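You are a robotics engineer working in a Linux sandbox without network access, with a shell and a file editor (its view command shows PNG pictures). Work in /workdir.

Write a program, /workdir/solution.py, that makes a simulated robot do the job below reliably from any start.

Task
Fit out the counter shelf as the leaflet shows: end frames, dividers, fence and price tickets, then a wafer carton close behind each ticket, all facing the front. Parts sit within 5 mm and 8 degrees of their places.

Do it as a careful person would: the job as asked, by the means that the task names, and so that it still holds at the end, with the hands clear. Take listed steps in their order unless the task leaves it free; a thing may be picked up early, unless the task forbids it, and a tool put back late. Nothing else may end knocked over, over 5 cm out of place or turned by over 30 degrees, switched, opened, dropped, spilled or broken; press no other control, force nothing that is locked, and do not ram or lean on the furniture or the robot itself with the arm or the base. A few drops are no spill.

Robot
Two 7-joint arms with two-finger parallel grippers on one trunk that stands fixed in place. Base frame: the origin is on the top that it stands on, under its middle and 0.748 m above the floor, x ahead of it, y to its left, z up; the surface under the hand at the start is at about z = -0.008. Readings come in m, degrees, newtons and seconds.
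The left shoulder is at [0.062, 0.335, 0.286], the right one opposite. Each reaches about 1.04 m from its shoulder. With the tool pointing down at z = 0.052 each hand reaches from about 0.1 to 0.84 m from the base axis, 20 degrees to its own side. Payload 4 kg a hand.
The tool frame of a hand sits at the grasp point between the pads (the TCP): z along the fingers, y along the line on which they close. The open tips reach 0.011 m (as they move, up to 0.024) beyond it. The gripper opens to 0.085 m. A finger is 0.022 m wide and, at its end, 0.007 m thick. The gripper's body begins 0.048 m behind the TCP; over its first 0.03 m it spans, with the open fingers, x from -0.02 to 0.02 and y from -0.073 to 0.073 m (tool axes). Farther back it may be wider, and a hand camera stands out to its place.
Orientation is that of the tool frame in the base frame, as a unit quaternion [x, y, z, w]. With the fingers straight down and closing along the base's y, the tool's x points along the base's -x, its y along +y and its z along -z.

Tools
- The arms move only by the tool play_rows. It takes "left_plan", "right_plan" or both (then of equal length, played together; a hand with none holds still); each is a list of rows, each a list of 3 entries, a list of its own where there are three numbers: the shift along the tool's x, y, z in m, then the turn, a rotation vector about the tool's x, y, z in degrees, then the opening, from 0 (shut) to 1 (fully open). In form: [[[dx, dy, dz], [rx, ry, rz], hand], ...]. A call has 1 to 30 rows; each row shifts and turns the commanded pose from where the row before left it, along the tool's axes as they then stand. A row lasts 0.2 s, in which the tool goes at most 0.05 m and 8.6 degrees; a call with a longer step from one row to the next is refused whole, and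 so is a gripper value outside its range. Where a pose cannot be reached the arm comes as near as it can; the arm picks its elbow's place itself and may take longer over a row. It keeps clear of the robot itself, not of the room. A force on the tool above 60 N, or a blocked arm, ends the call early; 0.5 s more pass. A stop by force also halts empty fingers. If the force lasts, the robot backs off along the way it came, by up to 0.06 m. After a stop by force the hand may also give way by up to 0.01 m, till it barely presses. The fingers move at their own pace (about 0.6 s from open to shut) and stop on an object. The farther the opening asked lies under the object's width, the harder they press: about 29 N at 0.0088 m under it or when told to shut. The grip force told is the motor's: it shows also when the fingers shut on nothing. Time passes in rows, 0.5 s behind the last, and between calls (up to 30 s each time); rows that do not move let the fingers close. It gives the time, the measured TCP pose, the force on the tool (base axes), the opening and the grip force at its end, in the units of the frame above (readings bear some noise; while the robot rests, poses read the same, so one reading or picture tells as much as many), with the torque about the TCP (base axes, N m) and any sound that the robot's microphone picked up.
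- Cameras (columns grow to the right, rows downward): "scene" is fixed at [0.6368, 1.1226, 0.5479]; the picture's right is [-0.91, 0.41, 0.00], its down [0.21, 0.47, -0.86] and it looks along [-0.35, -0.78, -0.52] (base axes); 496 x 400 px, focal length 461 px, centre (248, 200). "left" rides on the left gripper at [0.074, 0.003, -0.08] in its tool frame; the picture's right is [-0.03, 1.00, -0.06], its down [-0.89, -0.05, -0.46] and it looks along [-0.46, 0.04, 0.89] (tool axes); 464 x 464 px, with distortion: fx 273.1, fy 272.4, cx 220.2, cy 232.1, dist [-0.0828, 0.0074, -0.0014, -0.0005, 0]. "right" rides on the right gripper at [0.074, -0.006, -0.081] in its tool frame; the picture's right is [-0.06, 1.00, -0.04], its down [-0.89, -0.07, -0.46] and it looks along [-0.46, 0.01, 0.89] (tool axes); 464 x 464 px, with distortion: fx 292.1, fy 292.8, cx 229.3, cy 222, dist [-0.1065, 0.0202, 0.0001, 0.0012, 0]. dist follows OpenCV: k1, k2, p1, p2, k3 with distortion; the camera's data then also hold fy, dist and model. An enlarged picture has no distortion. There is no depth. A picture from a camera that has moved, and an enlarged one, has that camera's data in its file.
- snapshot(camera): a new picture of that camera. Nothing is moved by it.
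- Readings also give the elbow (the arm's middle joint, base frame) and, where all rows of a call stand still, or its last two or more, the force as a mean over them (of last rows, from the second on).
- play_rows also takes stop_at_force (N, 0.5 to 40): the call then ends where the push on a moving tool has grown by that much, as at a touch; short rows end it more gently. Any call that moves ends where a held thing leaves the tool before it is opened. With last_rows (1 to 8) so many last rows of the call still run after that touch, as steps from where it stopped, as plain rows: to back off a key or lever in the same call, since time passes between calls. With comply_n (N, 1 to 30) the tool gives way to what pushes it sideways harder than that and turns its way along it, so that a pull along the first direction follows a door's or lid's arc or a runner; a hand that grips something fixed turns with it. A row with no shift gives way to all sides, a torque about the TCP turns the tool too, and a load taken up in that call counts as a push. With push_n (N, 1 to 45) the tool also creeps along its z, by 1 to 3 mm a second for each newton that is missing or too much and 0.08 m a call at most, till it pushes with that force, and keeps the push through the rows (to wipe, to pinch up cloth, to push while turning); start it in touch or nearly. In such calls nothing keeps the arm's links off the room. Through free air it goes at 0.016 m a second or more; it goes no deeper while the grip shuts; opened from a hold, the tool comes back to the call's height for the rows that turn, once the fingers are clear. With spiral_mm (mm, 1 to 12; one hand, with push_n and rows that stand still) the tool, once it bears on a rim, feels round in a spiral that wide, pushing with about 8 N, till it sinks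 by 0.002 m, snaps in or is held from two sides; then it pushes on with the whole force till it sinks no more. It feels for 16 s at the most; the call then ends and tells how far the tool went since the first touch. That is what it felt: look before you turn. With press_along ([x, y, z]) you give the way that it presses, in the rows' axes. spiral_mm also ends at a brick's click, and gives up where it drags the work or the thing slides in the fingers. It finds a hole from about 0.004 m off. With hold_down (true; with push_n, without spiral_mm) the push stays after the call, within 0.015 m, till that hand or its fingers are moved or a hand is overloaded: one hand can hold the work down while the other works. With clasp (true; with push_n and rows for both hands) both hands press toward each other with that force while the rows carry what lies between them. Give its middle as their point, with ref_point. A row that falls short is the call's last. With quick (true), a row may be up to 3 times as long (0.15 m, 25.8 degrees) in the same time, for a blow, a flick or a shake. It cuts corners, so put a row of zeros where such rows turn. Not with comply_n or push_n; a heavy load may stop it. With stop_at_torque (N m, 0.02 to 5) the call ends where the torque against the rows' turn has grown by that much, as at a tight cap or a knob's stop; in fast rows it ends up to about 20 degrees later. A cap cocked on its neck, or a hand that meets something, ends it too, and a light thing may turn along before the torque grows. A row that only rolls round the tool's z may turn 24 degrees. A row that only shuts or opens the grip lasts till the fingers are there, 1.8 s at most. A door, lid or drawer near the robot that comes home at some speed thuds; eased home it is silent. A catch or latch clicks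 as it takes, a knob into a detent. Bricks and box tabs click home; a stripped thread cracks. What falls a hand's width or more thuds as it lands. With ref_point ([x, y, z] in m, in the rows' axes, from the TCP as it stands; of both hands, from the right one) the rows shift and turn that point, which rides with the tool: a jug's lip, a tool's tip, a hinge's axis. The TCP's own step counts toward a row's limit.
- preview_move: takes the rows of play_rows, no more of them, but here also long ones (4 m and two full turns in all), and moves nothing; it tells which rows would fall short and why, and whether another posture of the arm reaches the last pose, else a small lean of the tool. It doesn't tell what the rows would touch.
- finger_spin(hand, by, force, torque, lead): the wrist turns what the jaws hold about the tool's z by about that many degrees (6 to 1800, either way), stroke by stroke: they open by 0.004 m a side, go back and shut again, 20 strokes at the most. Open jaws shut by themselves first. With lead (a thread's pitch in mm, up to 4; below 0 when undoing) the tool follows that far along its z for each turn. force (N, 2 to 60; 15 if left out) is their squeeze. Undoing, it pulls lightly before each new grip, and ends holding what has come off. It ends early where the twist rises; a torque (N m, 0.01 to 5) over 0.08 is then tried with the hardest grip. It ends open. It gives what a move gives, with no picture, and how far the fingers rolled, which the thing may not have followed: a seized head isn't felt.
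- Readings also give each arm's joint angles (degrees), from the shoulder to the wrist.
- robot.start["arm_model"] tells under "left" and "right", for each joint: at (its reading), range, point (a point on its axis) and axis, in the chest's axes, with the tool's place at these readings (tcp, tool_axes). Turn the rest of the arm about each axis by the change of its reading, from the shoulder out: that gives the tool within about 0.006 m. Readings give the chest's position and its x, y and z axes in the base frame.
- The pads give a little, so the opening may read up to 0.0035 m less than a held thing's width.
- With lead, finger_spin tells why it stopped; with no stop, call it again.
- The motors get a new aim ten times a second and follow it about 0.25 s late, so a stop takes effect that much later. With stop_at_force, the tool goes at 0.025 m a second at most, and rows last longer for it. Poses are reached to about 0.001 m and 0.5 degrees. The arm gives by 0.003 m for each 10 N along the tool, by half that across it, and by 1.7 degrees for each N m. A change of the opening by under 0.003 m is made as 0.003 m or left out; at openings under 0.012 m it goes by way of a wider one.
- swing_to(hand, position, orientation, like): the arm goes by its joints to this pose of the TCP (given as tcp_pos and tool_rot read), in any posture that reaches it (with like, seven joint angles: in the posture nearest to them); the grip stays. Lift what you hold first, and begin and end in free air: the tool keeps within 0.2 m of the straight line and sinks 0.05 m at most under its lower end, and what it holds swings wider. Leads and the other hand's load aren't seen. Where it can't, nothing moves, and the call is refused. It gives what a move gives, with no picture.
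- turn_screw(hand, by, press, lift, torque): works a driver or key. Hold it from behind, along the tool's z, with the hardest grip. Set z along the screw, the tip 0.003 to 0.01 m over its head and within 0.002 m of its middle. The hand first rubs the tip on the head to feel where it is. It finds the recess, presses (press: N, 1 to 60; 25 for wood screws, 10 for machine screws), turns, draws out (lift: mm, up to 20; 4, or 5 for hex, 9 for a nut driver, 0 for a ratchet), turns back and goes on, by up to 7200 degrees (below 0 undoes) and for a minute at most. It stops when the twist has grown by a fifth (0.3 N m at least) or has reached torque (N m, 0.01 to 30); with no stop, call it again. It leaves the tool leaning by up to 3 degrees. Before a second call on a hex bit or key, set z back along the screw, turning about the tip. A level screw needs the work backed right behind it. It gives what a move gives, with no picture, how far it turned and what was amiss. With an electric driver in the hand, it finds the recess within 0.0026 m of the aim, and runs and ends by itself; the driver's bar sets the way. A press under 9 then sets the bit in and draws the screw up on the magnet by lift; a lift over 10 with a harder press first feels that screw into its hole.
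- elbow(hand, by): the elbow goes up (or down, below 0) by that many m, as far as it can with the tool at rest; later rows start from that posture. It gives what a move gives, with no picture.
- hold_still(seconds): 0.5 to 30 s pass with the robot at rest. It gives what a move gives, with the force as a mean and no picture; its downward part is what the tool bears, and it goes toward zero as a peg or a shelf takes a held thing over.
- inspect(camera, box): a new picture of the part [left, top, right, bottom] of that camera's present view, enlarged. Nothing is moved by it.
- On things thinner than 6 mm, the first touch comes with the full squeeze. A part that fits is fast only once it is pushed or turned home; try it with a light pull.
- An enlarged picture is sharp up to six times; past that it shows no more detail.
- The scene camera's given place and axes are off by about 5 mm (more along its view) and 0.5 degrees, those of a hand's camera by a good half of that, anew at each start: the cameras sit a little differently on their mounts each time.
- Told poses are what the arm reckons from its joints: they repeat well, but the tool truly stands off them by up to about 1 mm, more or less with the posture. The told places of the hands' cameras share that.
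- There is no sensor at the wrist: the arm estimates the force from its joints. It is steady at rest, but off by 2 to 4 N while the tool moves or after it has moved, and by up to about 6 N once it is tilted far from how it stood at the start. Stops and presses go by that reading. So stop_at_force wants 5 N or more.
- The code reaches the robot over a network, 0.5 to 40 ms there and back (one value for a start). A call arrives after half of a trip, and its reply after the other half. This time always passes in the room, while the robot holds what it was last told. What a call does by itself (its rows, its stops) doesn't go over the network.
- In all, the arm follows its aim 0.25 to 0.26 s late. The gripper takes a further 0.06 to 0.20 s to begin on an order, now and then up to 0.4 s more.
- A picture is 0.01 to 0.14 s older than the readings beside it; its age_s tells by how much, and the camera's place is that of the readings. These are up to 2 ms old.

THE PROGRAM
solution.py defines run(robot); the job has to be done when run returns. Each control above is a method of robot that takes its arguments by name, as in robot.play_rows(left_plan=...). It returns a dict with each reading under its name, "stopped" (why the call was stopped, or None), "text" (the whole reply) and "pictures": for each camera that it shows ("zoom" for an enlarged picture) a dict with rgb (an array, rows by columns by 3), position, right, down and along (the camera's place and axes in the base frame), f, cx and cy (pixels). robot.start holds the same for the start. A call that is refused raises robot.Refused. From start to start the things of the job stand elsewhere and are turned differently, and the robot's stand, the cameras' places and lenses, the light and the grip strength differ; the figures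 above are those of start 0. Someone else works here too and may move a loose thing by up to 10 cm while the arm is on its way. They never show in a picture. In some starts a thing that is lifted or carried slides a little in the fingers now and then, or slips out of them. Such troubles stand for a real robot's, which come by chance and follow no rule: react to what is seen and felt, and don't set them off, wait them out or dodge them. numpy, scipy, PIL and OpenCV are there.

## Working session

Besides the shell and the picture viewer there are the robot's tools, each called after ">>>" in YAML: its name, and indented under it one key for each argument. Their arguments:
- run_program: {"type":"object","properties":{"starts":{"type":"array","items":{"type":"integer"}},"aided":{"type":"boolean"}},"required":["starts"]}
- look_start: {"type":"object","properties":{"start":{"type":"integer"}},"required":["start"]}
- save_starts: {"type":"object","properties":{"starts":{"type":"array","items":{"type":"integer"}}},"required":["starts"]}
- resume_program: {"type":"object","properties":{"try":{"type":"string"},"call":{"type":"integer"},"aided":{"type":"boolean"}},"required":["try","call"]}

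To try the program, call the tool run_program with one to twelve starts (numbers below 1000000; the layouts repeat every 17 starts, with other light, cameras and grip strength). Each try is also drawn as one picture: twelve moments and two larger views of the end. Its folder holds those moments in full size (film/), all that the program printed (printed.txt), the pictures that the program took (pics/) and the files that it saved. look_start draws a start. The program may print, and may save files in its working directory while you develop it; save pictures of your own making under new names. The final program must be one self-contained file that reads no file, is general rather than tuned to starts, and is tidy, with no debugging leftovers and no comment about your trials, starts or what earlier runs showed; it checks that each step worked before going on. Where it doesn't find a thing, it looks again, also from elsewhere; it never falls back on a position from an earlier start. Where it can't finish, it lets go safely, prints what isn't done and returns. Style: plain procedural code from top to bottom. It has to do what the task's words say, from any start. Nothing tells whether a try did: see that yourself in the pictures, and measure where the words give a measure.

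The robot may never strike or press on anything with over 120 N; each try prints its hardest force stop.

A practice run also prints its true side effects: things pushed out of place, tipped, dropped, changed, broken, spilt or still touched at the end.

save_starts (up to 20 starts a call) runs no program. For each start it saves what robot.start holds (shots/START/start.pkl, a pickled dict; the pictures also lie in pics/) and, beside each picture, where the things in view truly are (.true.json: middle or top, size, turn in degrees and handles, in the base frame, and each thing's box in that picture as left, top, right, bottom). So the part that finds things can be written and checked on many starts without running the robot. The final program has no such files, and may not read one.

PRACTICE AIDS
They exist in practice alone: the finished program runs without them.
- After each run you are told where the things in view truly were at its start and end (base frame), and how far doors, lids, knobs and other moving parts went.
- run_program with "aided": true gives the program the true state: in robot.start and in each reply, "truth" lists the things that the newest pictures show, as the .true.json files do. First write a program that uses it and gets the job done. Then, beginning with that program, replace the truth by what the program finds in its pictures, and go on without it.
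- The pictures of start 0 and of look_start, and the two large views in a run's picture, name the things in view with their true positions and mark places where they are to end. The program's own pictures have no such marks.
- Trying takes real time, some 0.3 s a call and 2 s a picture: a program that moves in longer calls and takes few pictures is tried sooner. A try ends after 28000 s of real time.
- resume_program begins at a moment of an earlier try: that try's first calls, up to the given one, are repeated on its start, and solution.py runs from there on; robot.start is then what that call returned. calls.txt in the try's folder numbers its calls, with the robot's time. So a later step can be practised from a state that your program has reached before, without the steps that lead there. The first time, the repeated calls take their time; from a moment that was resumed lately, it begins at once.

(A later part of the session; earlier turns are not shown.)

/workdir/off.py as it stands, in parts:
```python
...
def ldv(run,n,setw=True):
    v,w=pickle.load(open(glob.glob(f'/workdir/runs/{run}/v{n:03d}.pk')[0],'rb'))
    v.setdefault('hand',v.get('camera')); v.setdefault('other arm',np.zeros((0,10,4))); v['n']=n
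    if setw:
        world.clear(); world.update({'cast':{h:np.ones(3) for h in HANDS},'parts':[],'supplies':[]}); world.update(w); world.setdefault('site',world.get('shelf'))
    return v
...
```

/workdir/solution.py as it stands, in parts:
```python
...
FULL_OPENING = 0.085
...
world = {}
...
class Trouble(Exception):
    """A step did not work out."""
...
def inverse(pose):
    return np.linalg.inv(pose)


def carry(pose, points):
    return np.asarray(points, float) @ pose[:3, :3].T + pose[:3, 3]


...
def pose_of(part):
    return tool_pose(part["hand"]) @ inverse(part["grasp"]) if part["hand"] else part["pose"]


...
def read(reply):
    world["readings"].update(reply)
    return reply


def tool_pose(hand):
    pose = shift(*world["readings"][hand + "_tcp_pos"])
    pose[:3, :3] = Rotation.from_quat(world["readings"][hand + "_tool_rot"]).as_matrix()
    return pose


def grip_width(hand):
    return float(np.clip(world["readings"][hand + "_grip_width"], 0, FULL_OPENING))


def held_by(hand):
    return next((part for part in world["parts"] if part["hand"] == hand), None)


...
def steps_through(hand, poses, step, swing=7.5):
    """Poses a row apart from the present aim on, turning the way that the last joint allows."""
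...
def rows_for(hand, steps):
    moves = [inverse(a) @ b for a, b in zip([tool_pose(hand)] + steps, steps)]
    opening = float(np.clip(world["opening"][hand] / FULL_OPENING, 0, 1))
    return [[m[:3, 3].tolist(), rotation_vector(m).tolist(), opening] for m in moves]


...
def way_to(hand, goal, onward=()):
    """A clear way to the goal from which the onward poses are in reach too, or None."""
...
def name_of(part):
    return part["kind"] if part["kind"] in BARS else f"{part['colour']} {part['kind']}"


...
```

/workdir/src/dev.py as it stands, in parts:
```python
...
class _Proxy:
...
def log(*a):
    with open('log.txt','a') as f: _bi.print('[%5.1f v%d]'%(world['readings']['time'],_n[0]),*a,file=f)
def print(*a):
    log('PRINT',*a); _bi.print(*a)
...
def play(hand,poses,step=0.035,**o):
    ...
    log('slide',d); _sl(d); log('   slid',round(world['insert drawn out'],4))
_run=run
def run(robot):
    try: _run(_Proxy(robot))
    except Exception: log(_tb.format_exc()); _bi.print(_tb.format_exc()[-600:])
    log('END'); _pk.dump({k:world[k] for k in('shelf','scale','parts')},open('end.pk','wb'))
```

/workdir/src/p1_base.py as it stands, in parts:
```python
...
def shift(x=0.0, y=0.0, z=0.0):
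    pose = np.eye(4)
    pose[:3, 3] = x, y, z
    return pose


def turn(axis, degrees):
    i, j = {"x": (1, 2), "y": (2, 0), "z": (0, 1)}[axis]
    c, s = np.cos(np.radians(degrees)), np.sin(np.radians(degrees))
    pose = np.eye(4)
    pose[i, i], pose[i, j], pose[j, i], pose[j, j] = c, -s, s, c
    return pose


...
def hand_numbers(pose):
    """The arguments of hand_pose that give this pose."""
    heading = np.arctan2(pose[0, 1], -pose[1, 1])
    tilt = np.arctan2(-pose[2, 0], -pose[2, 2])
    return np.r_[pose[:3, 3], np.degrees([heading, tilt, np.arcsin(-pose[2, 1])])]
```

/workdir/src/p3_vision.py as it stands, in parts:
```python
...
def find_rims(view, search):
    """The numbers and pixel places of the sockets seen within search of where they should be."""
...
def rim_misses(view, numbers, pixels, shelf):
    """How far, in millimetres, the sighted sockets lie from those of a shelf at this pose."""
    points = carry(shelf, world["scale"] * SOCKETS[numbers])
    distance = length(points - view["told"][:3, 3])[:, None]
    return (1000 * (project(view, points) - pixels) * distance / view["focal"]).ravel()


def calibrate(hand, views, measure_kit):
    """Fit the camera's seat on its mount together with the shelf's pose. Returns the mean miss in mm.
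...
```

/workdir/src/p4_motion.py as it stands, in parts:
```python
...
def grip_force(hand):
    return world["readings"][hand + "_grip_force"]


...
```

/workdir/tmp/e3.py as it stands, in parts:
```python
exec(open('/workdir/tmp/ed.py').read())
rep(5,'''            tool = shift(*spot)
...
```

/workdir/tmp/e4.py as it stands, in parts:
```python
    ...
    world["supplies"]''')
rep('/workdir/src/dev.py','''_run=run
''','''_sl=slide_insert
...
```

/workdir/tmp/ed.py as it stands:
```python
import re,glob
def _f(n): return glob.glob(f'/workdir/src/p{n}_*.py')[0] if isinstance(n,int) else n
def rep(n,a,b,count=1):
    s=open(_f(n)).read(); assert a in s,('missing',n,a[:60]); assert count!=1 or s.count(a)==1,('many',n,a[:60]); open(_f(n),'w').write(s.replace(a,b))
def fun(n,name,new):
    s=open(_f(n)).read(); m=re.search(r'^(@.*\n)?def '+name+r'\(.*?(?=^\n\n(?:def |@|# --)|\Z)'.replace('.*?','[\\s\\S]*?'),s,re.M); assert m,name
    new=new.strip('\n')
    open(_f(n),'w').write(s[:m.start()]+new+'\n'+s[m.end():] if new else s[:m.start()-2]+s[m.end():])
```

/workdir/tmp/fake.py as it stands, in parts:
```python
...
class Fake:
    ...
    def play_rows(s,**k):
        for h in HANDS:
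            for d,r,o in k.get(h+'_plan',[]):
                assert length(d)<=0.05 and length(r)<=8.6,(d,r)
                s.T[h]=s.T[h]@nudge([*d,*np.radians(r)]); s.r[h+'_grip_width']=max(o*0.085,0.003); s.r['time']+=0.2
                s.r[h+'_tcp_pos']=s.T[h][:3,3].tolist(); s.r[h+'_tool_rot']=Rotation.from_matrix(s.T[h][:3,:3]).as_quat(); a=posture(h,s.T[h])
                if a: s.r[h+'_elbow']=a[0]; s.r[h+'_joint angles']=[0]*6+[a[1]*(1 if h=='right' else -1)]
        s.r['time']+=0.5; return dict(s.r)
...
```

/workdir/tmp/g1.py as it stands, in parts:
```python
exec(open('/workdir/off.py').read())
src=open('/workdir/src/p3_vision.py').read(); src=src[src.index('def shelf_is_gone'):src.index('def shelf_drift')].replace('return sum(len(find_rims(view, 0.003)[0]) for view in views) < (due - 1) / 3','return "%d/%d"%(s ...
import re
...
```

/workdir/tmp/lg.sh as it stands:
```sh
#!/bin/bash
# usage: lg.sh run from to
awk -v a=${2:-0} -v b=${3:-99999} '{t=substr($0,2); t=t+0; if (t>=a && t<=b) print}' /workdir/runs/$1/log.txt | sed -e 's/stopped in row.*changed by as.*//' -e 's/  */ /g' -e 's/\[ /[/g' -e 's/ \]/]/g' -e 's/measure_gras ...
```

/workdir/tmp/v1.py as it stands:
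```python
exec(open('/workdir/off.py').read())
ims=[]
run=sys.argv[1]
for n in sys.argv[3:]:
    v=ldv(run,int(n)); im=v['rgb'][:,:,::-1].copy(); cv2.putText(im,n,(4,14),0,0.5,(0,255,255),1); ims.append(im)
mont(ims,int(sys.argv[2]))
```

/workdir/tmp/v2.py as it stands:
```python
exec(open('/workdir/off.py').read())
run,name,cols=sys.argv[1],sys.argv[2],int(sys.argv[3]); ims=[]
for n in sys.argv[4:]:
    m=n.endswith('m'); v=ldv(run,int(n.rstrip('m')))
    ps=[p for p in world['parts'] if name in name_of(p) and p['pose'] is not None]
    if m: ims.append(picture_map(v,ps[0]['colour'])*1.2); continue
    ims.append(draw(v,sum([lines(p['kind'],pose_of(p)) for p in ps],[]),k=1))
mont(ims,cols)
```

```bash
cd /workdir; python3 - <<'E'
exec(open('/workdir/tmp/ed.py').read())
rep(3,'< (due - 1) / 3','< (due - 2) / 8')
D='/workdir/src/dev.py'
rep(D,'''_run=run
''','''_gone=shelf_is_gone
def shelf_is_gone(views):
    g=_gone(views)
    if g: log('   SHELF GONE',len(views))
    return g
_sv=survey
def survey(s):
    log('survey',s); _sv(s); log('   surveyed',[name_of(p) for p in world['parts'] if p['supply']==s and (p['lost'] or p['doubtful'])])
_co=close_on
def close_on(hand,grasp):
    t=world['readings']['time']; _co(hand,grasp)
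    if grasp['width']>0.01: log('   closed in %.1f s, under %.1f, read %.1f, F %.1f'%(world['readings']['time']-t,1000*(grasp['width']-world['opening'][hand]),1000*(grasp['width']-grip_width(hand)),grip_force(hand)))
_DROPS={}; _travel=travel
def travel(hand,goal,onward=()):
    part=held_by(hand); i=next((i for i,p in enumerate(world['parts']) if p is part),None)
    if _DROPS.get(i) and _sys._getframe(1).f_code.co_name=='present':
        f=_DROPS[i].pop(0); way=f is not None and way_to(hand,goal,onward)
        if way:
            steps=steps_through(hand,way,0.035); steps=steps+[steps[-1]]*2; k=min(int(f*(len(steps)-2)),27); rows=rows_for(hand,steps[:k+3])
            for r in rows[k:]: r[2]=(part['grip']['width']+0.004)/FULL_OPENING
            read(world['robot'].play_rows(**{hand+'_plan':rows})); log('INJECT drop at row',k,'of',len(steps),(1000*carry(inverse(world['shelf']),pose_of(part)[:3,3])).round())
            play(hand,[tool_pose(hand)]*2); raise Trouble('dropped')
    _travel(hand,goal,onward)
_run=run
''')
rep(D,"    try: _run(_Proxy(robot))","    import os; _bi.print(os.getcwd(),file=open('cwd.txt','w'))\n    try: _run(_Proxy(robot))")
E
cd src; cat p[0-9]_*.py dev.py > ../solution.py; python3 -m pyflakes ../solution.py 2>/dev/null | head
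```

```text
(no output)
```

>>> run_program:
  starts: [0,18,23,27,30,31]
  aided: true

```text
start 0: the program ran to its end; ended at 1103 s after 709 calls; force stops 0; side effects: none; picture: runs/023_start0/film.png
truly, at the start (base frame, m): counter shelf middle [0.319, 0.304, 0.066], turned -134.0 degrees; wire fence middle [0.542, 0.602, 0.024], turned -40.0 degrees; tall end frame middle [0.57, 0.453, 0.045], turned -130.0 degrees; tall end frame middle [0.526, 0.49, 0.045], turned -130.0 degrees; low wire divider middle [0.48, 0.53, 0.026], turned -130.0 degrees; low wire divider middle [0.435, 0.568, 0.026], turned -130.0 degrees; low wire divider middle [0.391, 0.605, 0.026], turned -130.0 degrees; raspberry wafer carton middle [0.073, 0.087, 0.056], turned 48.0 degrees; yellow price ticket middle [0.085, 0.194, 0.02], turned 48.0 degrees; honey wafer carton middle [0.119, 0.045, 0.056], turned 48.0 degrees; green price ticket middle [0.027, 0.129, 0.02], turned 48.0 degrees; pandan wafer carton middle [0.178, 0.109, 0.056], turned -132.0 degrees; purple price ticket middle [0.053, 0.223, 0.02], turned 48.0 degrees; taro wafer carton middle [0.131, 0.151, 0.056], turned -133.0 degrees; counter shelf leaflet middle [0.561, 0.068, 0.125], turned -147.0 degrees; drilled block middle [0.496, 0.548, 0.001], turned -130.0 degrees
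truly, at the end (base frame, m): counter shelf middle [0.319, 0.304, 0.066], turned -134.0 degrees; wire fence middle [0.281, 0.341, 0.05], turned 46.0 degrees; tall end frame middle [0.224, 0.183, 0.07], turned 136.0 degrees; tall end frame middle [0.436, 0.399, 0.07], turned 135.0 degrees; low wire divider middle [0.382, 0.345, 0.051], turned 136.0 degrees; low wire divider middle [0.331, 0.292, 0.051], turned 136.0 degrees; low wire divider middle [0.278, 0.239, 0.051], turned 136.0 degrees; red price ticket middle [0.338, 0.442, 0.024], turned -134.0 degrees; raspberry wafer carton middle [0.378, 0.405, 0.081], turned -135.0 degrees; yellow price ticket middle [0.286, 0.388, 0.024], turned -135.0 degrees; honey wafer carton middle [0.325, 0.35, 0.081], turned -135.0 degrees; green price ticket middle [0.233, 0.336, 0.024], turned -135.0 degrees; pandan wafer carton middle [0.273, 0.296, 0.081], turned -134.0 degrees; purple price ticket middle [0.181, 0.282, 0.024], turned -135.0 degrees; taro wafer carton middle [0.22, 0.245, 0.081], turned -135.0 degrees; counter shelf leaflet middle [0.561, 0.068, 0.125], turned -147.0 degrees
The shelf is fitted out.

start 18: the program ran to its end; ended at 1507 s after 938 calls; force stops 0; side effects: wj wafers red broken; picture: runs/023_start18/film.png
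truly, at the start (base frame, m): counter shelf middle [0.35, 0.327, 0.082], turned -131.0 degrees; wire fence middle [0.589, 0.628, 0.035], turned -36.0 degrees; tall end frame middle [0.632, 0.466, 0.058], turned -126.0 degrees; tall end frame middle [0.58, 0.504, 0.058], turned -126.0 degrees; low wire divider middle [0.526, 0.544, 0.037], turned -126.0 degrees; low wire divider middle [0.474, 0.582, 0.037], turned -126.0 degrees; low wire divider middle [0.423, 0.62, 0.037], turned -126.0 degrees; red price ticket middle [0.085, 0.228, 0.031], turned 50.0 degrees; raspberry wafer carton middle [0.165, 0.034, 0.071], turned -130.0 degrees; yellow price ticket middle [0.059, 0.124, 0.031], turned 50.0 degrees; honey wafer carton middle [0.112, 0.079, 0.071], turned -130.0 degrees; green price ticket middle [0.121, 0.197, 0.031], turned 50.0 degrees; pandan wafer carton middle [0.174, 0.152, 0.071], turned 50.0 degrees; purple price ticket middle [0.022, 0.155, 0.031], turned 50.0 degrees; taro wafer carton middle [0.227, 0.107, 0.071], turned 50.0 degrees; counter shelf leaflet middle [0.561, 0.061, 0.132], turned -139.0 degrees
truly, at the end (base frame, m): counter shelf middle [0.35, 0.326, 0.082], turned -131.0 degrees; wire fence middle [0.304, 0.367, 0.063], turned 49.0 degrees; tall end frame middle [0.476, 0.441, 0.086], turned 139.0 degrees; tall end frame middle [0.252, 0.187, 0.086], turned 139.0 degrees; low wire divider middle [0.418, 0.375, 0.065], turned -41.0 degrees; low wire divider middle [0.364, 0.313, 0.065], turned 139.0 degrees; low wire divider middle [0.309, 0.251, 0.065], turned 139.0 degrees; red price ticket middle [0.363, 0.481, 0.035], turned -131.0 degrees; raspberry wafer carton middle [0.297, 0.492, 0.014], turned 135.0 degrees;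 yellow price ticket middle [0.308, 0.419, 0.035], turned -131.0 degrees; honey wafer carton middle [0.152, 0.253, 0.044], turned 49.0 degrees; green price ticket middle [0.253, 0.355, 0.035], turned -131.0 degrees; pandan wafer carton middle [0.297, 0.209, 0.098], turned 49.0 degrees; purple price ticket middle [0.015, 0.141, 0.031], turned 53.0 degrees; taro wafer carton middle [0.222, 0.104, 0.071], turned 53.0 degrees; delivery insert middle [0.125, 0.117, 0.01], turned -127.0 degrees
The yellow carton slipped out of the fingers.
The yellow carton: no hand can get at it.
The yellow carton: no hand can get at it.
The yellow carton: the left hand has no clear way.
The yellow carton: the left hand has no clear way.
The yellow carton: the left hand did not arrive (stopped in row 6 (left hand): the held thing left the tool; the commanded pose is now the measured one).
The yellow carton: the left hand has no clear way.
The yellow carton: the left hand has no clear way.
The purple ticket: no hand can get at it.
The purple ticket: no hand can get at it.
The purple ticket: no hand can get at it.
The purple ticket: no hand can get at it.
The purple ticket: no hand can get at it.
The purple ticket: no hand can get at it.
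The purple ticket: no hand can get at it.
The red ticket: it is the wrong way round.
The red carton slipped out of the fingers.
The red carton: it cannot be made out in the fingers.
The red carton slipped out of the fingers.
The red carton: no hand can get at it.
 directions, 0.26, part)
  File "solution.py", line 1303, in look_from
    views.append(look_at(hand, points, direction, distance, part=part))
                 ~~~~~~~^^^^^^^^^^^^^^^^^^^^^^^^^^^^^^^^^^^^^^^^^^^^^^
  File "solution.py", line 1029, in look_at
    move(hand, *way)
    ~~~~^^^^^^^^^^^^
  File "solution.py", line 849, in move
    why = play(hand, poses, step)
  File "solution.py", line 1842, in play
    if world['readings']['time']>_LIMIT: raise RuntimeError('dev time limit')
                                         ^^^^^^^^^^^^^^^^^^^^^^^^^^^^^^^^^^^^
RuntimeError: dev time limit

start 23: the program ran to its end; ended at 1056 s after 702 calls; force stops 0; side effects: none; picture: runs/023_start23/film.png
truly, at the start (base frame, m): counter shelf middle [0.359, 0.369, 0.072], turned -136.0 degrees; wire fence middle [0.639, 0.643, 0.027], turned -43.0 degrees; tall end frame middle [0.661, 0.481, 0.049], turned -133.0 degrees; tall end frame middle [0.616, 0.524, 0.049], turned -133.0 degrees; low wire divider middle [0.568, 0.569, 0.028], turned -133.0 degrees; low wire divider middle [0.523, 0.611, 0.028], turned -133.0 degrees; low wire divider middle [0.477, 0.653, 0.028], turned -133.0 degrees; red price ticket middle [0.049, 0.201, 0.022], turned 46.0 degrees; raspberry wafer carton middle [0.13, 0.122, 0.061], turned 45.0 degrees; yellow price ticket middle [0.147, 0.236, 0.022], turned 46.0 degrees; honey wafer carton middle [0.243, 0.142, 0.061], turned -134.0 degrees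; green price ticket middle [0.113, 0.268, 0.022], turned 46.0 degrees; pandan wafer carton middle [0.179, 0.075, 0.061], turned 46.0 degrees; purple price ticket middle [0.082, 0.169, 0.022], turned 46.0 degrees; taro wafer carton middle [0.195, 0.189, 0.061], turned 46.0 degrees; counter shelf leaflet middle [0.645, 0.141, 0.125], turned -132.0 degrees
truly, at the end (base frame, m): counter shelf middle [0.359, 0.369, 0.072], turned -136.0 degrees; wire fence middle [0.319, 0.411, 0.053], turned 44.0 degrees; tall end frame middle [0.256, 0.243, 0.076], turned 134.0 degrees; tall end frame middle [0.486, 0.466, 0.076], turned 134.0 degrees; low wire divider middle [0.315, 0.3, 0.055], turned 134.0 degrees; low wire divider middle [0.43, 0.412, 0.055], turned 134.0 degrees; low wire divider middle [0.371, 0.355, 0.055], turned 134.0 degrees; red price ticket middle [0.385, 0.517, 0.026], turned -136.0 degrees; raspberry wafer carton middle [0.426, 0.475, 0.088], turned -136.0 degrees; yellow price ticket middle [0.327, 0.461, 0.026], turned -136.0 degrees; honey wafer carton middle [0.367, 0.419, 0.088], turned -136.0 degrees; green price ticket middle [0.269, 0.405, 0.026], turned -136.0 degrees; pandan wafer carton middle [0.31, 0.364, 0.088], turned -136.0 degrees; purple price ticket middle [0.21, 0.349, 0.026], turned -136.0 degrees; taro wafer carton middle [0.254, 0.306, 0.088], turned -136.0 degrees
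The shelf is fitted out.

start 27: the program ran to its end; ended at 1041 s after 693 calls; force stops 0; side effects: none; picture: runs/023_start27/film.png
truly, at the start (base frame, m): counter shelf middle [0.369, 0.299, 0.066], turned -132.0 degrees; wire fence middle [0.604, 0.561, 0.023], turned -42.0 degrees; tall end frame middle [0.63, 0.409, 0.044], turned -132.0 degrees; tall end frame middle [0.586, 0.448, 0.044], turned -132.0 degrees; low wire divider middle [0.539, 0.489, 0.025], turned -132.0 degrees; low wire divider middle [0.495, 0.528, 0.025], turned -132.0 degrees; low wire divider middle [0.451, 0.567, 0.025], turned -132.0 degrees; red price ticket middle [0.027, 0.199, 0.019], turned 39.0 degrees; raspberry wafer carton middle [0.134, 0.065, 0.055], turned 39.0 degrees; yellow price ticket middle [0.124, 0.22, 0.019], turned -141.0 degrees; honey wafer carton middle [0.203, 0.12, 0.055], turned 39.0 degrees; green price ticket middle [0.096, 0.254, 0.019], turned -142.0 degrees; pandan wafer carton middle [0.095, 0.115, 0.055], turned -141.0 degrees; purple price ticket middle [0.055, 0.165, 0.019], turned -141.0 degrees; taro wafer carton middle [0.163, 0.17, 0.055], turned -141.0 degrees; counter shelf leaflet middle [0.51, 0.004, 0.123], turned -153.0 degrees
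truly, at the end (base frame, m): counter shelf middle [0.369, 0.299, 0.066], turned -132.0 degrees; wire fence middle [0.328, 0.337, 0.049], turned 48.0 degrees; tall end frame middle [0.486, 0.403, 0.07], turned 138.0 degrees; tall end frame middle [0.281, 0.173, 0.07], turned 138.0 degrees; low wire divider middle [0.434, 0.344, 0.05], turned 138.0 degrees; low wire divider middle [0.383, 0.287, 0.05], turned 138.0 degrees; low wire divider middle [0.332, 0.23, 0.05], turned 138.0 degrees; red price ticket middle [0.383, 0.44, 0.023], turned -132.0 degrees; raspberry wafer carton middle [0.425, 0.404, 0.081], turned -131.0 degrees; yellow price ticket middle [0.332, 0.383, 0.023], turned -132.0 degrees; honey wafer carton middle [0.374, 0.347, 0.081], turned -132.0 degrees; green price ticket middle [0.281, 0.327, 0.023], turned -132.0 degrees; pandan wafer carton middle [0.323, 0.29, 0.081], turned -132.0 degrees; purple price ticket middle [0.23, 0.269, 0.023], turned -131.0 degrees; taro wafer carton middle [0.272, 0.232, 0.081], turned -132.0 degrees; counter shelf leaflet middle [0.51, 0.004, 0.123], turned -153.0 degrees
The shelf is fitted out.

start 30: the program ran to its end; ended at 1025 s after 691 calls; force stops 0; side effects: none; picture: runs/023_start30/film.png
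truly, at the start (base frame, m): counter shelf middle [0.401, 0.351, 0.07], turned -140.0 degrees; wire fence middle [0.68, 0.581, 0.03], turned -46.0 degrees; tall end frame middle [0.694, 0.436, 0.05], turned -136.0 degrees; tall end frame middle [0.655, 0.476, 0.05], turned -136.0 degrees; low wire divider middle [0.614, 0.518, 0.031], turned -136.0 degrees; low wire divider middle [0.575, 0.558, 0.031], turned -136.0 degrees; low wire divider middle [0.536, 0.598, 0.031], turned -136.0 degrees; red price ticket middle [0.165, 0.246, 0.026], turned -135.0 degrees; raspberry wafer carton middle [0.15, 0.144, 0.06], turned -135.0 degrees; yellow price ticket middle [0.077, 0.216, 0.026], turned 46.0 degrees; honey wafer carton middle [0.251, 0.161, 0.06], turned 44.0 degrees; green price ticket middle [0.136, 0.275, 0.026], turned 45.0 degrees; pandan wafer carton middle [0.193, 0.102, 0.06], turned 45.0 degrees; purple price ticket middle [0.107, 0.187, 0.026], turned -135.0 degrees; taro wafer carton middle [0.208, 0.204, 0.06], turned 47.0 degrees; drilled block middle [0.631, 0.533, 0.007], turned -136.0 degrees
truly, at the end (base frame, m): counter shelf middle [0.401, 0.351, 0.07], turned -140.0 degrees; wire fence middle [0.367, 0.391, 0.054], turned -140.0 degrees; tall end frame middle [0.303, 0.245, 0.074], turned 130.0 degrees; tall end frame middle [0.525, 0.434, 0.074], turned 130.0 degrees; low wire divider middle [0.467, 0.385, 0.055], turned 130.0 degrees; low wire divider middle [0.412, 0.338, 0.055], turned 130.0 degrees; low wire divider middle [0.357, 0.291, 0.055], turned 131.0 degrees; red price ticket middle [0.433, 0.483, 0.029], turned -139.0 degrees; raspberry wafer carton middle [0.466, 0.444, 0.084], turned -139.0 degrees; yellow price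 ticket middle [0.377, 0.435, 0.029], turned -140.0 degrees; honey wafer carton middle [0.413, 0.394, 0.084], turned -140.0 degrees; green price ticket middle [0.323, 0.389, 0.029], turned -140.0 degrees; pandan wafer carton middle [0.357, 0.348, 0.084], turned -139.0 degrees; purple price ticket middle [0.266, 0.341, 0.029], turned -140.0 degrees; taro wafer carton middle [0.303, 0.3, 0.084], turned -139.0 degrees
The yellow carton: it is not where it was.
The shelf is fitted out.

start 31: the program ran to its end; ended at 125 s after 95 calls; force stops 0; side effects: none; picture: runs/023_start31/film.png
truly, at the start (base frame, m): counter shelf middle [0.395, 0.342, 0.071], turned -135.0 degrees; wire fence middle [0.643, 0.612, 0.03], turned -43.0 degrees; tall end frame middle [0.664, 0.465, 0.05], turned -133.0 degrees; tall end frame middle [0.622, 0.503, 0.05], turned -133.0 degrees; low wire divider middle [0.579, 0.544, 0.032], turned -133.0 degrees; low wire divider middle [0.537, 0.583, 0.032], turned -133.0 degrees; low wire divider middle [0.496, 0.621, 0.032], turned -133.0 degrees; red price ticket middle [0.141, 0.266, 0.026], turned 40.0 degrees; raspberry wafer carton middle [0.142, 0.132, 0.061], turned 40.0 degrees; yellow price ticket middle [0.168, 0.234, 0.026], turned -140.0 degrees; honey wafer carton middle [0.182, 0.085, 0.061], turned 40.0 degrees; green price ticket middle [0.103, 0.179, 0.026], turned 39.0 degrees; pandan wafer carton middle [0.207, 0.187, 0.061], turned 40.0 degrees; purple price ticket middle [0.076, 0.212, 0.026], turned -140.0 degrees; taro wafer carton middle [0.246, 0.14, 0.061], turned -141.0 degrees; counter shelf leaflet middle [0.596, 0.025, 0.131], turned -131.0 degrees
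truly, at the end (base frame, m): counter shelf middle [0.395, 0.342, 0.071], turned -135.0 degrees; wire fence middle [0.643, 0.612, 0.03], turned -43.0 degrees; tall end frame middle [0.664, 0.465, 0.05], turned -133.0 degrees; tall end frame middle [0.622, 0.503, 0.05], turned -133.0 degrees; low wire divider middle [0.579, 0.544, 0.032], turned -133.0 degrees; low wire divider middle [0.537, 0.583, 0.032], turned -133.0 degrees; low wire divider middle [0.496, 0.621, 0.032], turned -133.0 degrees; red price ticket middle [0.141, 0.266, 0.026], turned 40.0 degrees; raspberry wafer carton middle [0.142, 0.132, 0.061], turned 40.0 degrees; yellow price ticket middle [0.168, 0.234, 0.026], turned -140.0 degrees; honey wafer carton middle [0.182, 0.085, 0.061], turned 40.0 degrees; green price ticket middle [0.103, 0.179, 0.026], turned 39.0 degrees; pandan wafer carton middle [0.207, 0.187, 0.061], turned 40.0 degrees; purple price ticket middle [0.076, 0.212, 0.026], turned -140.0 degrees; taro wafer carton middle [0.246, 0.14, 0.061], turned -141.0 degrees; counter shelf leaflet middle [0.596, 0.025, 0.131], turned -131.0 degrees
Held up: the left camera does not see the shelf where it was.
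Held up: the left camera does not see the shelf where it was.
Held up: the shelf was not found.
Held up: the shelf was not found.
Not done: end frame, end frame, divider, divider, divider, purple ticket, green ticket, red ticket, yellow ticket, fence, red carton, yellow carton, green carton, purple carton.
```

```bash
cd /workdir; cat runs/023_start0/cwd.txt; grep -h "closed in" runs/023_start*/log.txt | sed 's/.*closed in //; s/ s, under//; s/, read//; s/, F//' | tr '\n' '|'; echo; grep -h -B3 -A6 "not where" runs/023_start30/log.txt | cut -c1-150; grep -h "GONE\|surveyed \['" runs/023_start*/log.txt; python3 tmp/v1.py 023_start31 3 3 4 5 6 7 8
```

```text
/workdir/runs/023_start0
6.8 1.2 0.0 2.2|4.6 0.8 0.0 2.0|2.5 0.6 0.0 2.3|7.0 1.0 0.0 2.5|4.7 0.8 0.0 1.9|4.5 0.8 0.0 2.0|4.5 0.8 0.0 2.0|6.8 1.0 0.3 1.8|2.3 0.6 -0.5 2.2|2.3 0.6 -2.2 7.1|27.7 4.4 3.7 2.0|27.1 3.4 3.1 1.9|24.8 3.8 3.1 1.7|2.5 0.6 0.2 2.1|4.3 0.8 0.2 2.5|4.7 1.0 0.2 2.4|4.8 0.8 0.2 2.9|4.5 0.8 0.2 2.9|4.5 0.8 0.2 2.2|7.0 1.0 0.2 2.2|6.6 1.2 0.2 2.0|6.6 1.0 0.2 1.7|6.6 1.2 0.2 2.1|8.9 1.2 0.2 1.9|7.3 1.0 0.2 1.8|6.4 1.0 0.2 2.1|4.4 0.8 0.2 2.7|2.3 0.6 0.2 2.4|4.8 0.8 0.2 2.6|6.8 1.0 0.2 1.9|6.6 1.0 0.2 2.2|
[762.1 v148]    fit fs:set_down  m 0.94 s 0.91 [-1.  -1.9  0.3] [-0.3 -0.1  0.8] TRUE [-0.   0.8  0.4] yaw 0 tilt 0/0
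[762.1 v148] take yellow carton 
[779.3 v149]    fit take  m 1.00 s 1.00 [-1.9  5.1 -0.7] [ 0.1 -0.   4. ] TRUE [ 1.2 -1.3 -0.4] yaw 0 tilt 0/1
[779.3 v149] PRINT The yellow carton: it is not where it was.
[779.3 v149] examine yellow carton 
[797.5 v152]    fit examine  m 0.92 s 1.00 [-1.2  4.3 -2.1] [-0.9 -0.1  4.3] TRUE [ 0.7 -0.5  1. ] yaw 0 tilt 0/0
[797.5 v152]    fit fs:examine  m 0.92 s 1.00 [ 0.  -0.3 -0.3] [0.1 0.2 0.1] TRUE [ 0.8 -0.4  0.8] yaw 0 tilt 0/0
[797.5 v152] take yellow carton 
[815.4 v153]    fit take  m 1.00 s 1.00 [-0.1 -0.6  0.1] [-0.1  0.1 -0.3] TRUE [0.9 0.2 0.7] yaw 0 tilt 0/0
[824.1 v153]    closed in 4.8 s, under 0.8, read 0.2, F 2.6
[654.8 v102]    surveyed ['red ticket', 'yellow carton']
[338.2 v68]    SHELF GONE 2
[865.4 v158]    SHELF GONE 2
```

View /workdir/tmp/a.png

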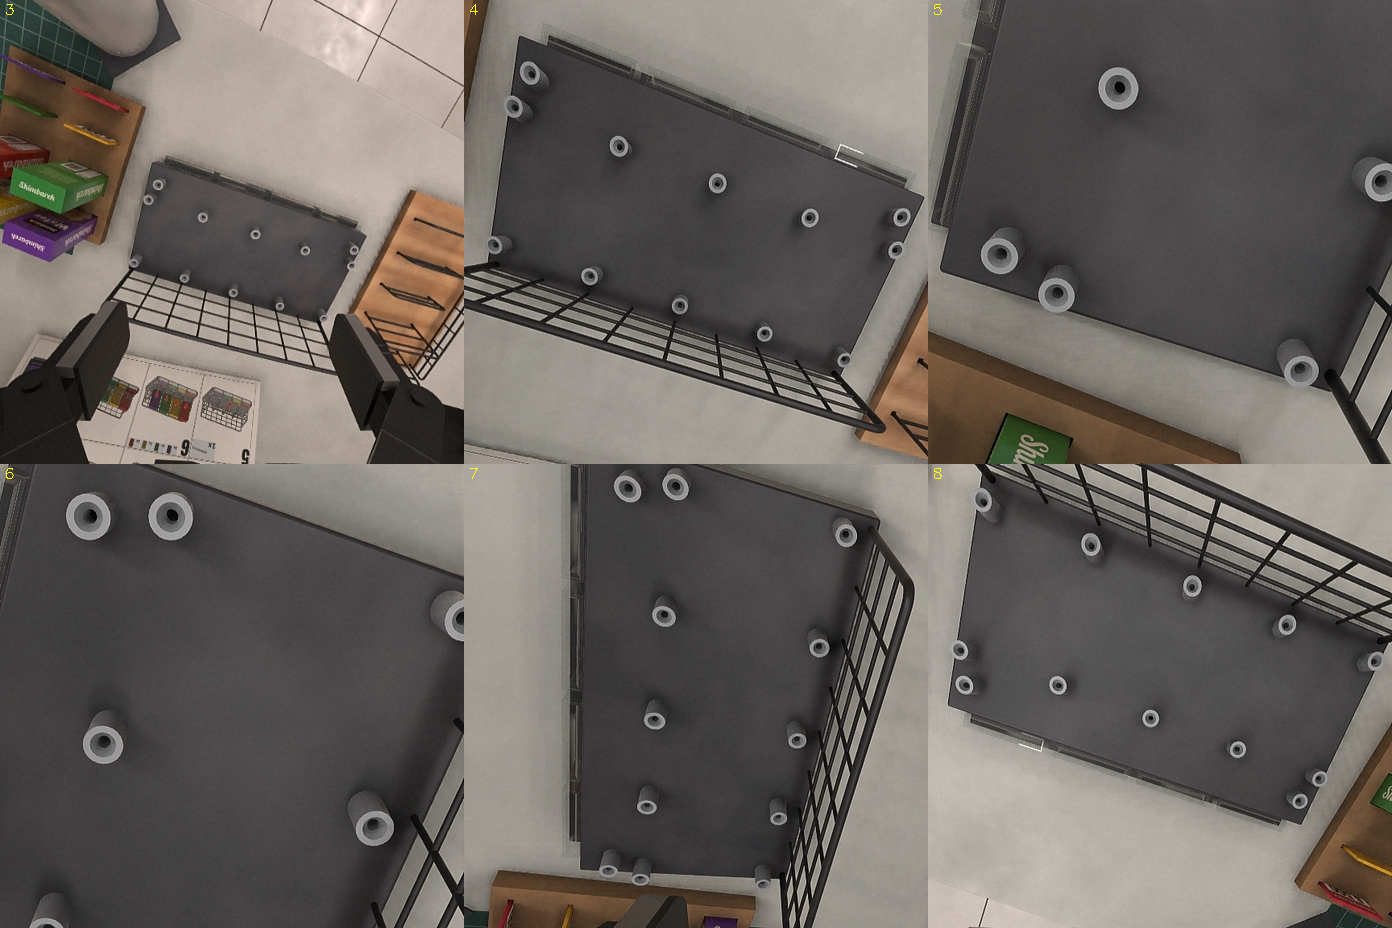

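```bash
cd /workdir; cat > tmp/k1.py <<'E'
exec(open('/workdir/off.py').read())
run=sys.argv[1]; a=int(sys.argv[2])
V=[ldv(run,i) for i in range(a,a+5)]
print(world['scale'],world['shelf'][:3,3],[t for t in V[0]['truth'] if t['name']=='counter shelf'][0]['size'][0]/0.336)
print([len(find_rims(v,0.011)[0]) for v in V]); print(calibrate(V[0]['hand'],V,V[0]['hand']=='left'),world['scale'],world['shelf'][:3,3]); print([len(find_rims(v,0.003)[0]) for v in V])
E
python3 tmp/k1.py 023_start31 4; python3 tmp/k1.py 023_start31 10; tmp/lg.sh 023_start18 370 660 | cut -c1-150
```

```text
0.9123768804877312 [0.3657 0.3677 0.    ] 0.9404761904761905
[12, 5, 0, 1, 11]
inf 0.9123768804877312 [0.3657 0.3677 0.    ]
[3, 0, 0, 0, 0]
0.9223241766035402 [0.3673 0.3673 0.    ] 0.9404761904761905
[12, 5, 1, 9, 12]
inf 0.8934710402433647 [0.3761 0.3633 0.2549]
[11, 4, 0, 0, 12]
[380.0 v71] closed in 6.8 s, under 1.0, read 0.3, F 1.8
[382.1 v71] took right [50. -0. 0.] depth 0.028 w 0.0317/0.0320 2.1
[382.1 v71] set_down green carton right [125. 72. 32.]
[394.9 v72] fit mg m 1.00 s 0.55 [0. -0.6 2.2] [-0.3 0.4 0.3] TRUE [-0. -0.1 -0.1] yaw 0 tilt 0/0
[394.9 v74] drift [5, 2] (([0.8, 0.7]), -0.06)
[404.3 v75] fit mg m 0.94 s 0.50 [0. -0.1 -0.6] [-0.2 0.2 -0.1] TRUE [-0.6 0.2 0.6] yaw 0 tilt 0/0
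[404.3 v77] drift [5, 4] (([0.6, 0.6]), -0.13)
[408.7 v79] fit fs:set_down m 0.89 s 0.92 [1.7 0. 0.7] [-0.4 -0.2 -0.1] TRUE [-0.3 0.6 0.9] yaw 0 tilt 0/0
[408.7 v79] take yellow carton 
[423.6 v80] fit take m 1.00 s 1.00 [0.5 0.2 -0.5] [-0.1 -0.3 -0.2] TRUE [-0.7 -2. 2.7] yaw 0 tilt 0/2
[430.1 v80] closed in 2.3 s, under 0.6, read -0.5, F 2.2
[432.0 v80] took left [-130. 0. 2.] depth 0.028 w 0.0317/0.0320 0.5
[432.0 v80] PRINT The yellow carton slipped out of the fingers.
[432.0 v80] search_for yellow carton 
[467.7 v86] fit fs:search_for m 0.10 s 1.00 [-0.5 -4.9 -1.1] [0.8 -0.1 0.5] TRUE [1. 72.6 -0.3] yaw 0 tilt 0/3
[467.7 v86] examine yellow carton 
[495.1 v89] fit examine m 0.68 s 0.99 [-1.6 0.2 0.6] [-0.8 1.2 -2.3] TRUE [1.5 -2.8 1.] yaw -179 tilt 89/92
[495.1 v89] take yellow carton 
[495.1 v89] PRINT The yellow carton: no hand can get at it.
[495.1 v89] examine yellow carton 
[521.9 v92] fit examine m 0.66 s 0.97 [2.3 3.7 -0.8] [1.6 -1.7 -3.8] TRUE [-0.3 -6.5 2.] yaw 178 tilt 89/90
[521.9 v92] take yellow carton 
[521.9 v92] PRINT The yellow carton: no hand can get at it.
[521.9 v92] examine yellow carton 
[539.6 v95] fit examine m 0.69 s 0.97 [0.9 1.3 0.2] [-0.1 -0.1 0.7] TRUE [-0.5 5.3 1.8] yaw -1 tilt 89/90
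[539.6 v95] take yellow carton 
[563.0 v96] fit take m 0.91 s 0.99 [-1.7 0.3 -0.7] [0.2 1. -0.6] TRUE [1.2 -5.6 -1.] yaw 0 tilt 89/89
[569.1 v96] closed in 2.3 s, under 0.6, read -2.2, F 7.1
[571.2 v96] took left [97. -29. -28.] depth 0.02 w 0.0660/0.0641 6.3
[571.2 v96] hand_over yellow carton left [135. 4. 257.]
[571.2 v96] PRINT The yellow carton: the left hand has no clear way.
[571.2 v96] hand_over yellow carton left [135. 4. 257.]
[571.2 v96] PRINT The yellow carton: the left hand has no clear way.
[571.2 v96] hand_over yellow carton left [135. 4. 257.]
[585.3 v96] stop left travel short [44.6 35.4 44.9] F [-1.4, 2.6, -1.2] stopped in row 6 (left hand): the held thing left the tool; the comman
[585.3 v96] PRINT The yellow carton: the left hand did not arrive (stopped in row 6 (left hand): the held thing left the tool; the commanded pose is n
[585.3 v96] hand_over yellow carton left [135. 4. 257.]
[585.3 v96] PRINT The yellow carton: the left hand has no clear way.
[585.3 v96] hand_over yellow carton left [135. 4. 257.]
[585.3 v96] PRINT The yellow carton: the left hand has no clear way.
[585.3 v96] lay_aside yellow carton left
[596.9 v96] stop left lay_aside short [-0.4 0.3 -18.6] F [0.2, 1.1, 1.3] 
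[600.6 v96] slide 0.09
[630.4 v96] slid 0.0896
[630.4 v96] survey insert
[654.8 v102] surveyed ['red ticket', 'yellow carton']
[654.8 v102] take purple ticket 
[654.8 v102] PRINT The purple ticket: no hand can get at it.
[654.8 v102] examine purple ticket 
```

```bash
cd /workdir; cat > tmp/k2.py <<'E'
exec(open('/workdir/off.py').read())
run=sys.argv[1]
for i in range(3,15):
    v=ldv(run,i); s=0.9405; world['scale']=s; world['mount error']['left']=np.eye(4); world['shelf']=shift(0.395,0.342,-0.0015)@turn('z',-135)@shift(y=-0.032*s)
    n,p=find_rims(v,0.0125); m=rim_misses(v,n,p,world['shelf']).reshape(-1,2)
    print(i,len(n),m.mean(0).round(1) if len(n) else '',m.std(0).round(1) if len(n) else '',hand_numbers(v['hands'][0][0]).round(2),v['focal'].round(),(inverse(v['hands'][0][0])@v['told'])[:3,3])
E
python3 tmp/k2.py 023_start31; python3 tmp/v2.py 023_start18 "yellow carton" 3 80 81 87 88 89 96
```

```text
3 10 [-1.4  7.2] [1.  0.8] [  0.32   0.36   0.31 150.34  -0.25  -0.05] [280. 280.] [ 0.0771 -0.0015 -0.0781]
4 12 [-1.8  6.1] [1.7 1.1] [  0.46   0.31   0.29 149.73   0.19  -0.17] [407. 407.] [ 0.0771 -0.0016 -0.078 ]
5 4 [-1.8  5.7] [0.7 0.7] [ 0.3   0.25  0.21 60.   -0.1  -0.06] [734. 734.] [ 0.0773 -0.0015 -0.0782]
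6 4 [-0.9  5.7] [0.5 0.8] [ 0.46  0.41  0.21 59.9   0.21 -0.14] [815. 815.] [ 0.0772 -0.0013 -0.0784]
7 11 [-3.3  6.8] [1.2 1.1] [  0.52   0.41   0.35  59.94  14.83 -14.59] [578. 578.] [ 0.0772 -0.0015 -0.0777]
8 12 [-2.9  4.9] [1.9 1.2] [  0.32   0.38   0.29 -29.66  -0.28  -0.16] [403. 403.] [ 0.0774 -0.0016 -0.0783]
9 10 [-1.3  7.3] [1.  0.8] [  0.32   0.36   0.32 149.73   0.11  -0.03] [280. 280.] [ 0.0773 -0.0012 -0.0778]
10 12 [-1.4  5.8] [2.  0.7] [  0.43   0.28   0.29 120.1    0.06   0.1 ] [407. 407.] [ 0.0771 -0.0014 -0.0779]
11 4 [-2.3  5.3] [0.9 0.5] [ 0.3   0.25  0.21 30.13 -0.12  0.44] [839. 839.] [ 0.0773 -0.0014 -0.0779]
12 4 [-1.2  5.3] [0.9 0.5] [ 0.46  0.41  0.21 30.02  0.22  0.06] [758. 758.] [ 0.0772 -0.0017 -0.0779]
13 11 [0.1 5.9] [1.  1.1] [ 0.46  0.47  0.35 29.91 15.02 14.69] [591. 591.] [ 0.077  -0.0012 -0.0779]
14 12 [-2.8  5.2] [1.8 0.8] [  0.35   0.41   0.29 -60.1   -0.04   0.16] [400. 400.] [ 0.0774 -0.0017 -0.0782]
```

View /workdir/tmp/a.png

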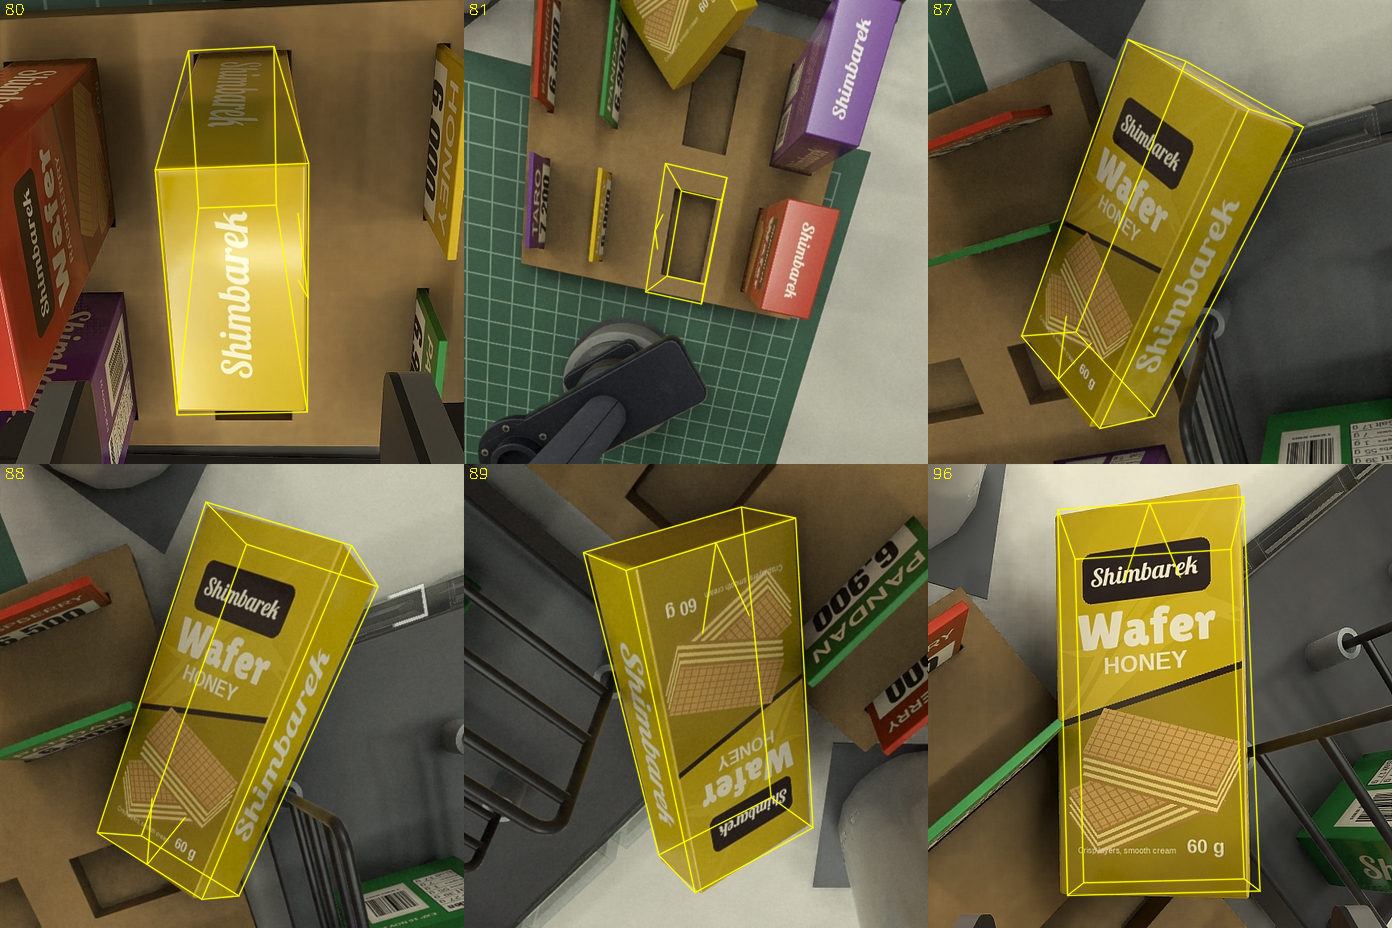

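```bash
cd /workdir; tmp/lg.sh 023_start18 800 1510 | grep -v "drift\|fs:examine" | cut -c1-130 | grep -A400 "red ticket" | awk 'NR<=16 || /red carton/{p=1} NR>16 && !q{ if (/red carton/) q=1; else p=0} p' | head -64;  python3 tmp/v2.py 023_start18 "t" 3 97 99 101
```

```text
[846.4 v129] examine red ticket 
[862.8 v132] fit examine m 1.00 s 0.87 [-0.4 -1.4 0.9] [-2.3 -0.2 -0.3] TRUE [-0.4 -2.1 1.6] yaw 0 tilt 4/1
[862.8 v132] take red ticket 
[879.3 v133] fit take m 0.97 s 0.83 [0.2 -1.2 -0.4] [-1.7 0. 0.4] TRUE [-0.6 -1.3 2.] yaw 0 tilt 4/2
[886.2 v133] took left [-129. 28. 2.] depth 0.013 w 0.0031/0.0032 22.6
[886.2 v133] set_down red ticket left [-42. -58. 9.]
[900.5 v134] fit mg m 1.00 s 0.71 [-1.3 -0.6 1.6] [-0.3 0.4 -0.4] TRUE [0.1 0.6 -0.2] yaw 0 tilt 0/1
[905.1 v136] stop left seat short [-0.3 0.1 -3.9] F [-0.9, -1.1, -0.1] 
[905.1 v137] fit mg m 0.95 s 0.41 [-0.5 -0.1 -1.3] [-0. -2.4 -0.] TRUE [0.4 0.3 0.7] yaw 0 tilt 2/2
[908.9 v141] fit fs:set_down m 0.98 s 0.74 [-0.4 0.8 1.2] [-0.5 -0.2 0.6] TRUE [0.2 -0.1 1.] yaw 0 tilt 0/1
[908.9 v141] take red ticket 
[918.2 v142] fit take m 1.00 s 1.00 [-0. -0.4 -0.2] [-0.1 0.1 -0.] TRUE [0.2 0.3 1.3] yaw 0 tilt 0/1
[925.1 v142] took left [49. 0. 0.] depth 0.017 w 0.0031/0.0032 21.9
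[925.1 v142] set_down red ticket left [-125. -58. 9.]
[933.7 v143] fit mg m 0.94 s 0.57 [0.2 -0.6 0.6] [-0.8 0.5 -0.1] TRUE [0.4 0.4 0.3] yaw 0 tilt 0/1
[933.7 v143] PRINT The red ticket: it is the wrong way round.
[1069.7 v164] take red carton 
[1083.1 v165] fit take m 1.00 s 1.00 [2.1 1.7 -1.2] [-0.5 -0.2 2.7] TRUE [-1.2 -2.9 3.] yaw 0 tilt 0/3
[1090.2 v165] stop left close_on short [-0.2 0.3 -0.3] F [-0.6, -0.3, -1.5] stopped in row 2 (left hand): the held thing left the 
[1115.0 v165] closed in 27.7 s, under 4.4, read 3.7, F 2.0
[1116.9 v165] took left [52. 1. -2.] depth 0.028 w 0.0281/0.0320 1.4
[1116.9 v165] set_down red carton left [-125. 3. 32.]
[1131.2 v166] fit mg m 0.98 s 0.39 [1.4 0.1 7.8] [0.2 0.5 -0.1] TRUE [-2.4 -0.5 -5.6] yaw 0 tilt 1/1
[1141.5 v169] fit mg m 0.23 s 0.51 [2.5 -0. 21.7] [-0.1 0.2 0.1] TRUE [11.7 -0. -11.3] yaw 0 tilt 16/0
[1146.1 v173] fit fs:set_down m 0.24 s 0.92 [3.9 1.8 -1.4] [-0.1 0.5 -4.5] TRUE [9.9 -1.7 12.1] yaw 4 tilt 17/1
[1146.1 v173] examine red carton 
[1164.7 v176] fit examine m 0.46 s 0.98 [5.2 3.2 -7.4] [2.2 17.3 -0.4] TRUE [2.8 -3.1 20.] yaw 0 tilt 17/17
[1164.7 v176] search_for red carton 
[1196.3 v182] fit fs:search_for m 0.03 s 0.99 [0.6 -4.2 0.7] [1. 0. 1.3] TRUE [11.6 -66. 11.2] yaw 0 tilt 17/1
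[1196.3 v182] fit fs:search_for m 0.02 s 0.89 [-3.2 -1.2 -0.1] [0.3 -0.1 -0.2] TRUE [-66. -69.1 11.2] yaw 0 tilt 17/0
[1196.3 v182] examine red carton 
[1221.6 v185] fit examine m 0.61 s 0.99 [-0.5 5.7 0.1] [5.1 0.1 -1.1] TRUE [-2. -6.6 3.9] yaw 0 tilt 17/17
[1221.6 v185] take red carton 
[1237.7 v186] fit take m 0.78 s 1.00 [2.4 -1. -2.4] [-1.2 -0. -0.7] TRUE [-4.4 -5.8 6.2] yaw 0 tilt 17/17
[1269.0 v186] closed in 27.1 s, under 3.4, read 3.1, F 1.9
[1270.9 v186] took left [47. -16. -5.] depth 0.028 w 0.0283/0.0320 0.4
[1270.9 v186] PRINT The red carton slipped out of the fingers.
[1270.9 v186] search_for red carton 
[1302.1 v192] fit fs:search_for m 0.00 s 1.00 [-0.6 0.3 0.2] [-0.1 -0.1 0.] TRUE [14.6 -88.9 8.3] yaw 7 tilt 29/0
[1302.1 v192] fit fs:search_for m 0.00 s 0.80 [-0.9 0.1 0.] [0. -0. -0.2] TRUE [-68. -88.9 8.7] yaw 7 tilt 29/0
[1302.1 v192] examine red carton 
[1348.3 v195] fit examine m 0.83 s 0.99 [0.9 -2. -1.] [0.7 0. 2.2] TRUE [-1.2 2.6 2.3] yaw 0 tilt 29/29
[1348.3 v195] take red carton 
[1365.1 v196] fit take m 0.64 s 1.00 [-0.7 0.2 0.1] [-0. 0. 0.5] TRUE [-0.5 2.4 2.1] yaw 0 tilt 29/29
[1393.9 v196] closed in 24.8 s, under 3.8, read 3.1, F 1.7
[1395.8 v196] took left [49. -9. -23.] depth 0.028 w 0.0283/0.0320 0.8
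[1395.8 v196] set_down red carton left [-125. 3. 32.]
[1402.5 v196] stop left travel short [-0.3 -0.1 0.2] F [-0.7, -0.7, -1.3] None heard: thud
[1408.4 v197] fit mg m 0.19 s 0.43 [-6.2 0.3 -16.] [0.2 0.4 0.1] TRUE [41.6 -116.5 -206.4] yaw -93 tilt 90/1
[1412.3 v198] fit mg m 0.23 s 0.45 [1.9 1. -13.6] [1.9 -1. 0.4] TRUE [27.8 -123.5 -205.9] yaw -94 tilt 90/2
[1412.3 v198] PRINT The red carton: it cannot be made out in the fingers.
[1412.3 v198] PRINT The red carton slipped out of the fingers.
[1412.3 v198] search_for red carton 
[1446.8 v204] fit fs:search_for m 0.05 s 1.00 [3.2 -0.6 -0.2] [0.1 0.3 -0.1] TRUE [33.7 -185.9 -81.6] yaw -93 tilt 90/0
[1446.8 v204] fit fs:search_for m 0.00 s 0.85 [-0.8 -0.1 -0.1] [-0. -0.1 0.1] TRUE [166. 0.5 1.6] yaw -179 tilt 0/0
[1446.8 v204] examine red carton 
[1501.5 v207] fit examine m 1.00 s 1.00 [0.2 0.8 0.5] [0.3 0. 0.6] TRUE [-0.6 -4.2 0.1] yaw 0 tilt 90/90
[1501.5 v207] take red carton 
[1501.5 v207] PRINT The red carton: no hand can get at it.
[1501.5 v207] examine red carton 
[1501.5 v207] Traceback (most recent call last):
[1501.5 v207] END
```

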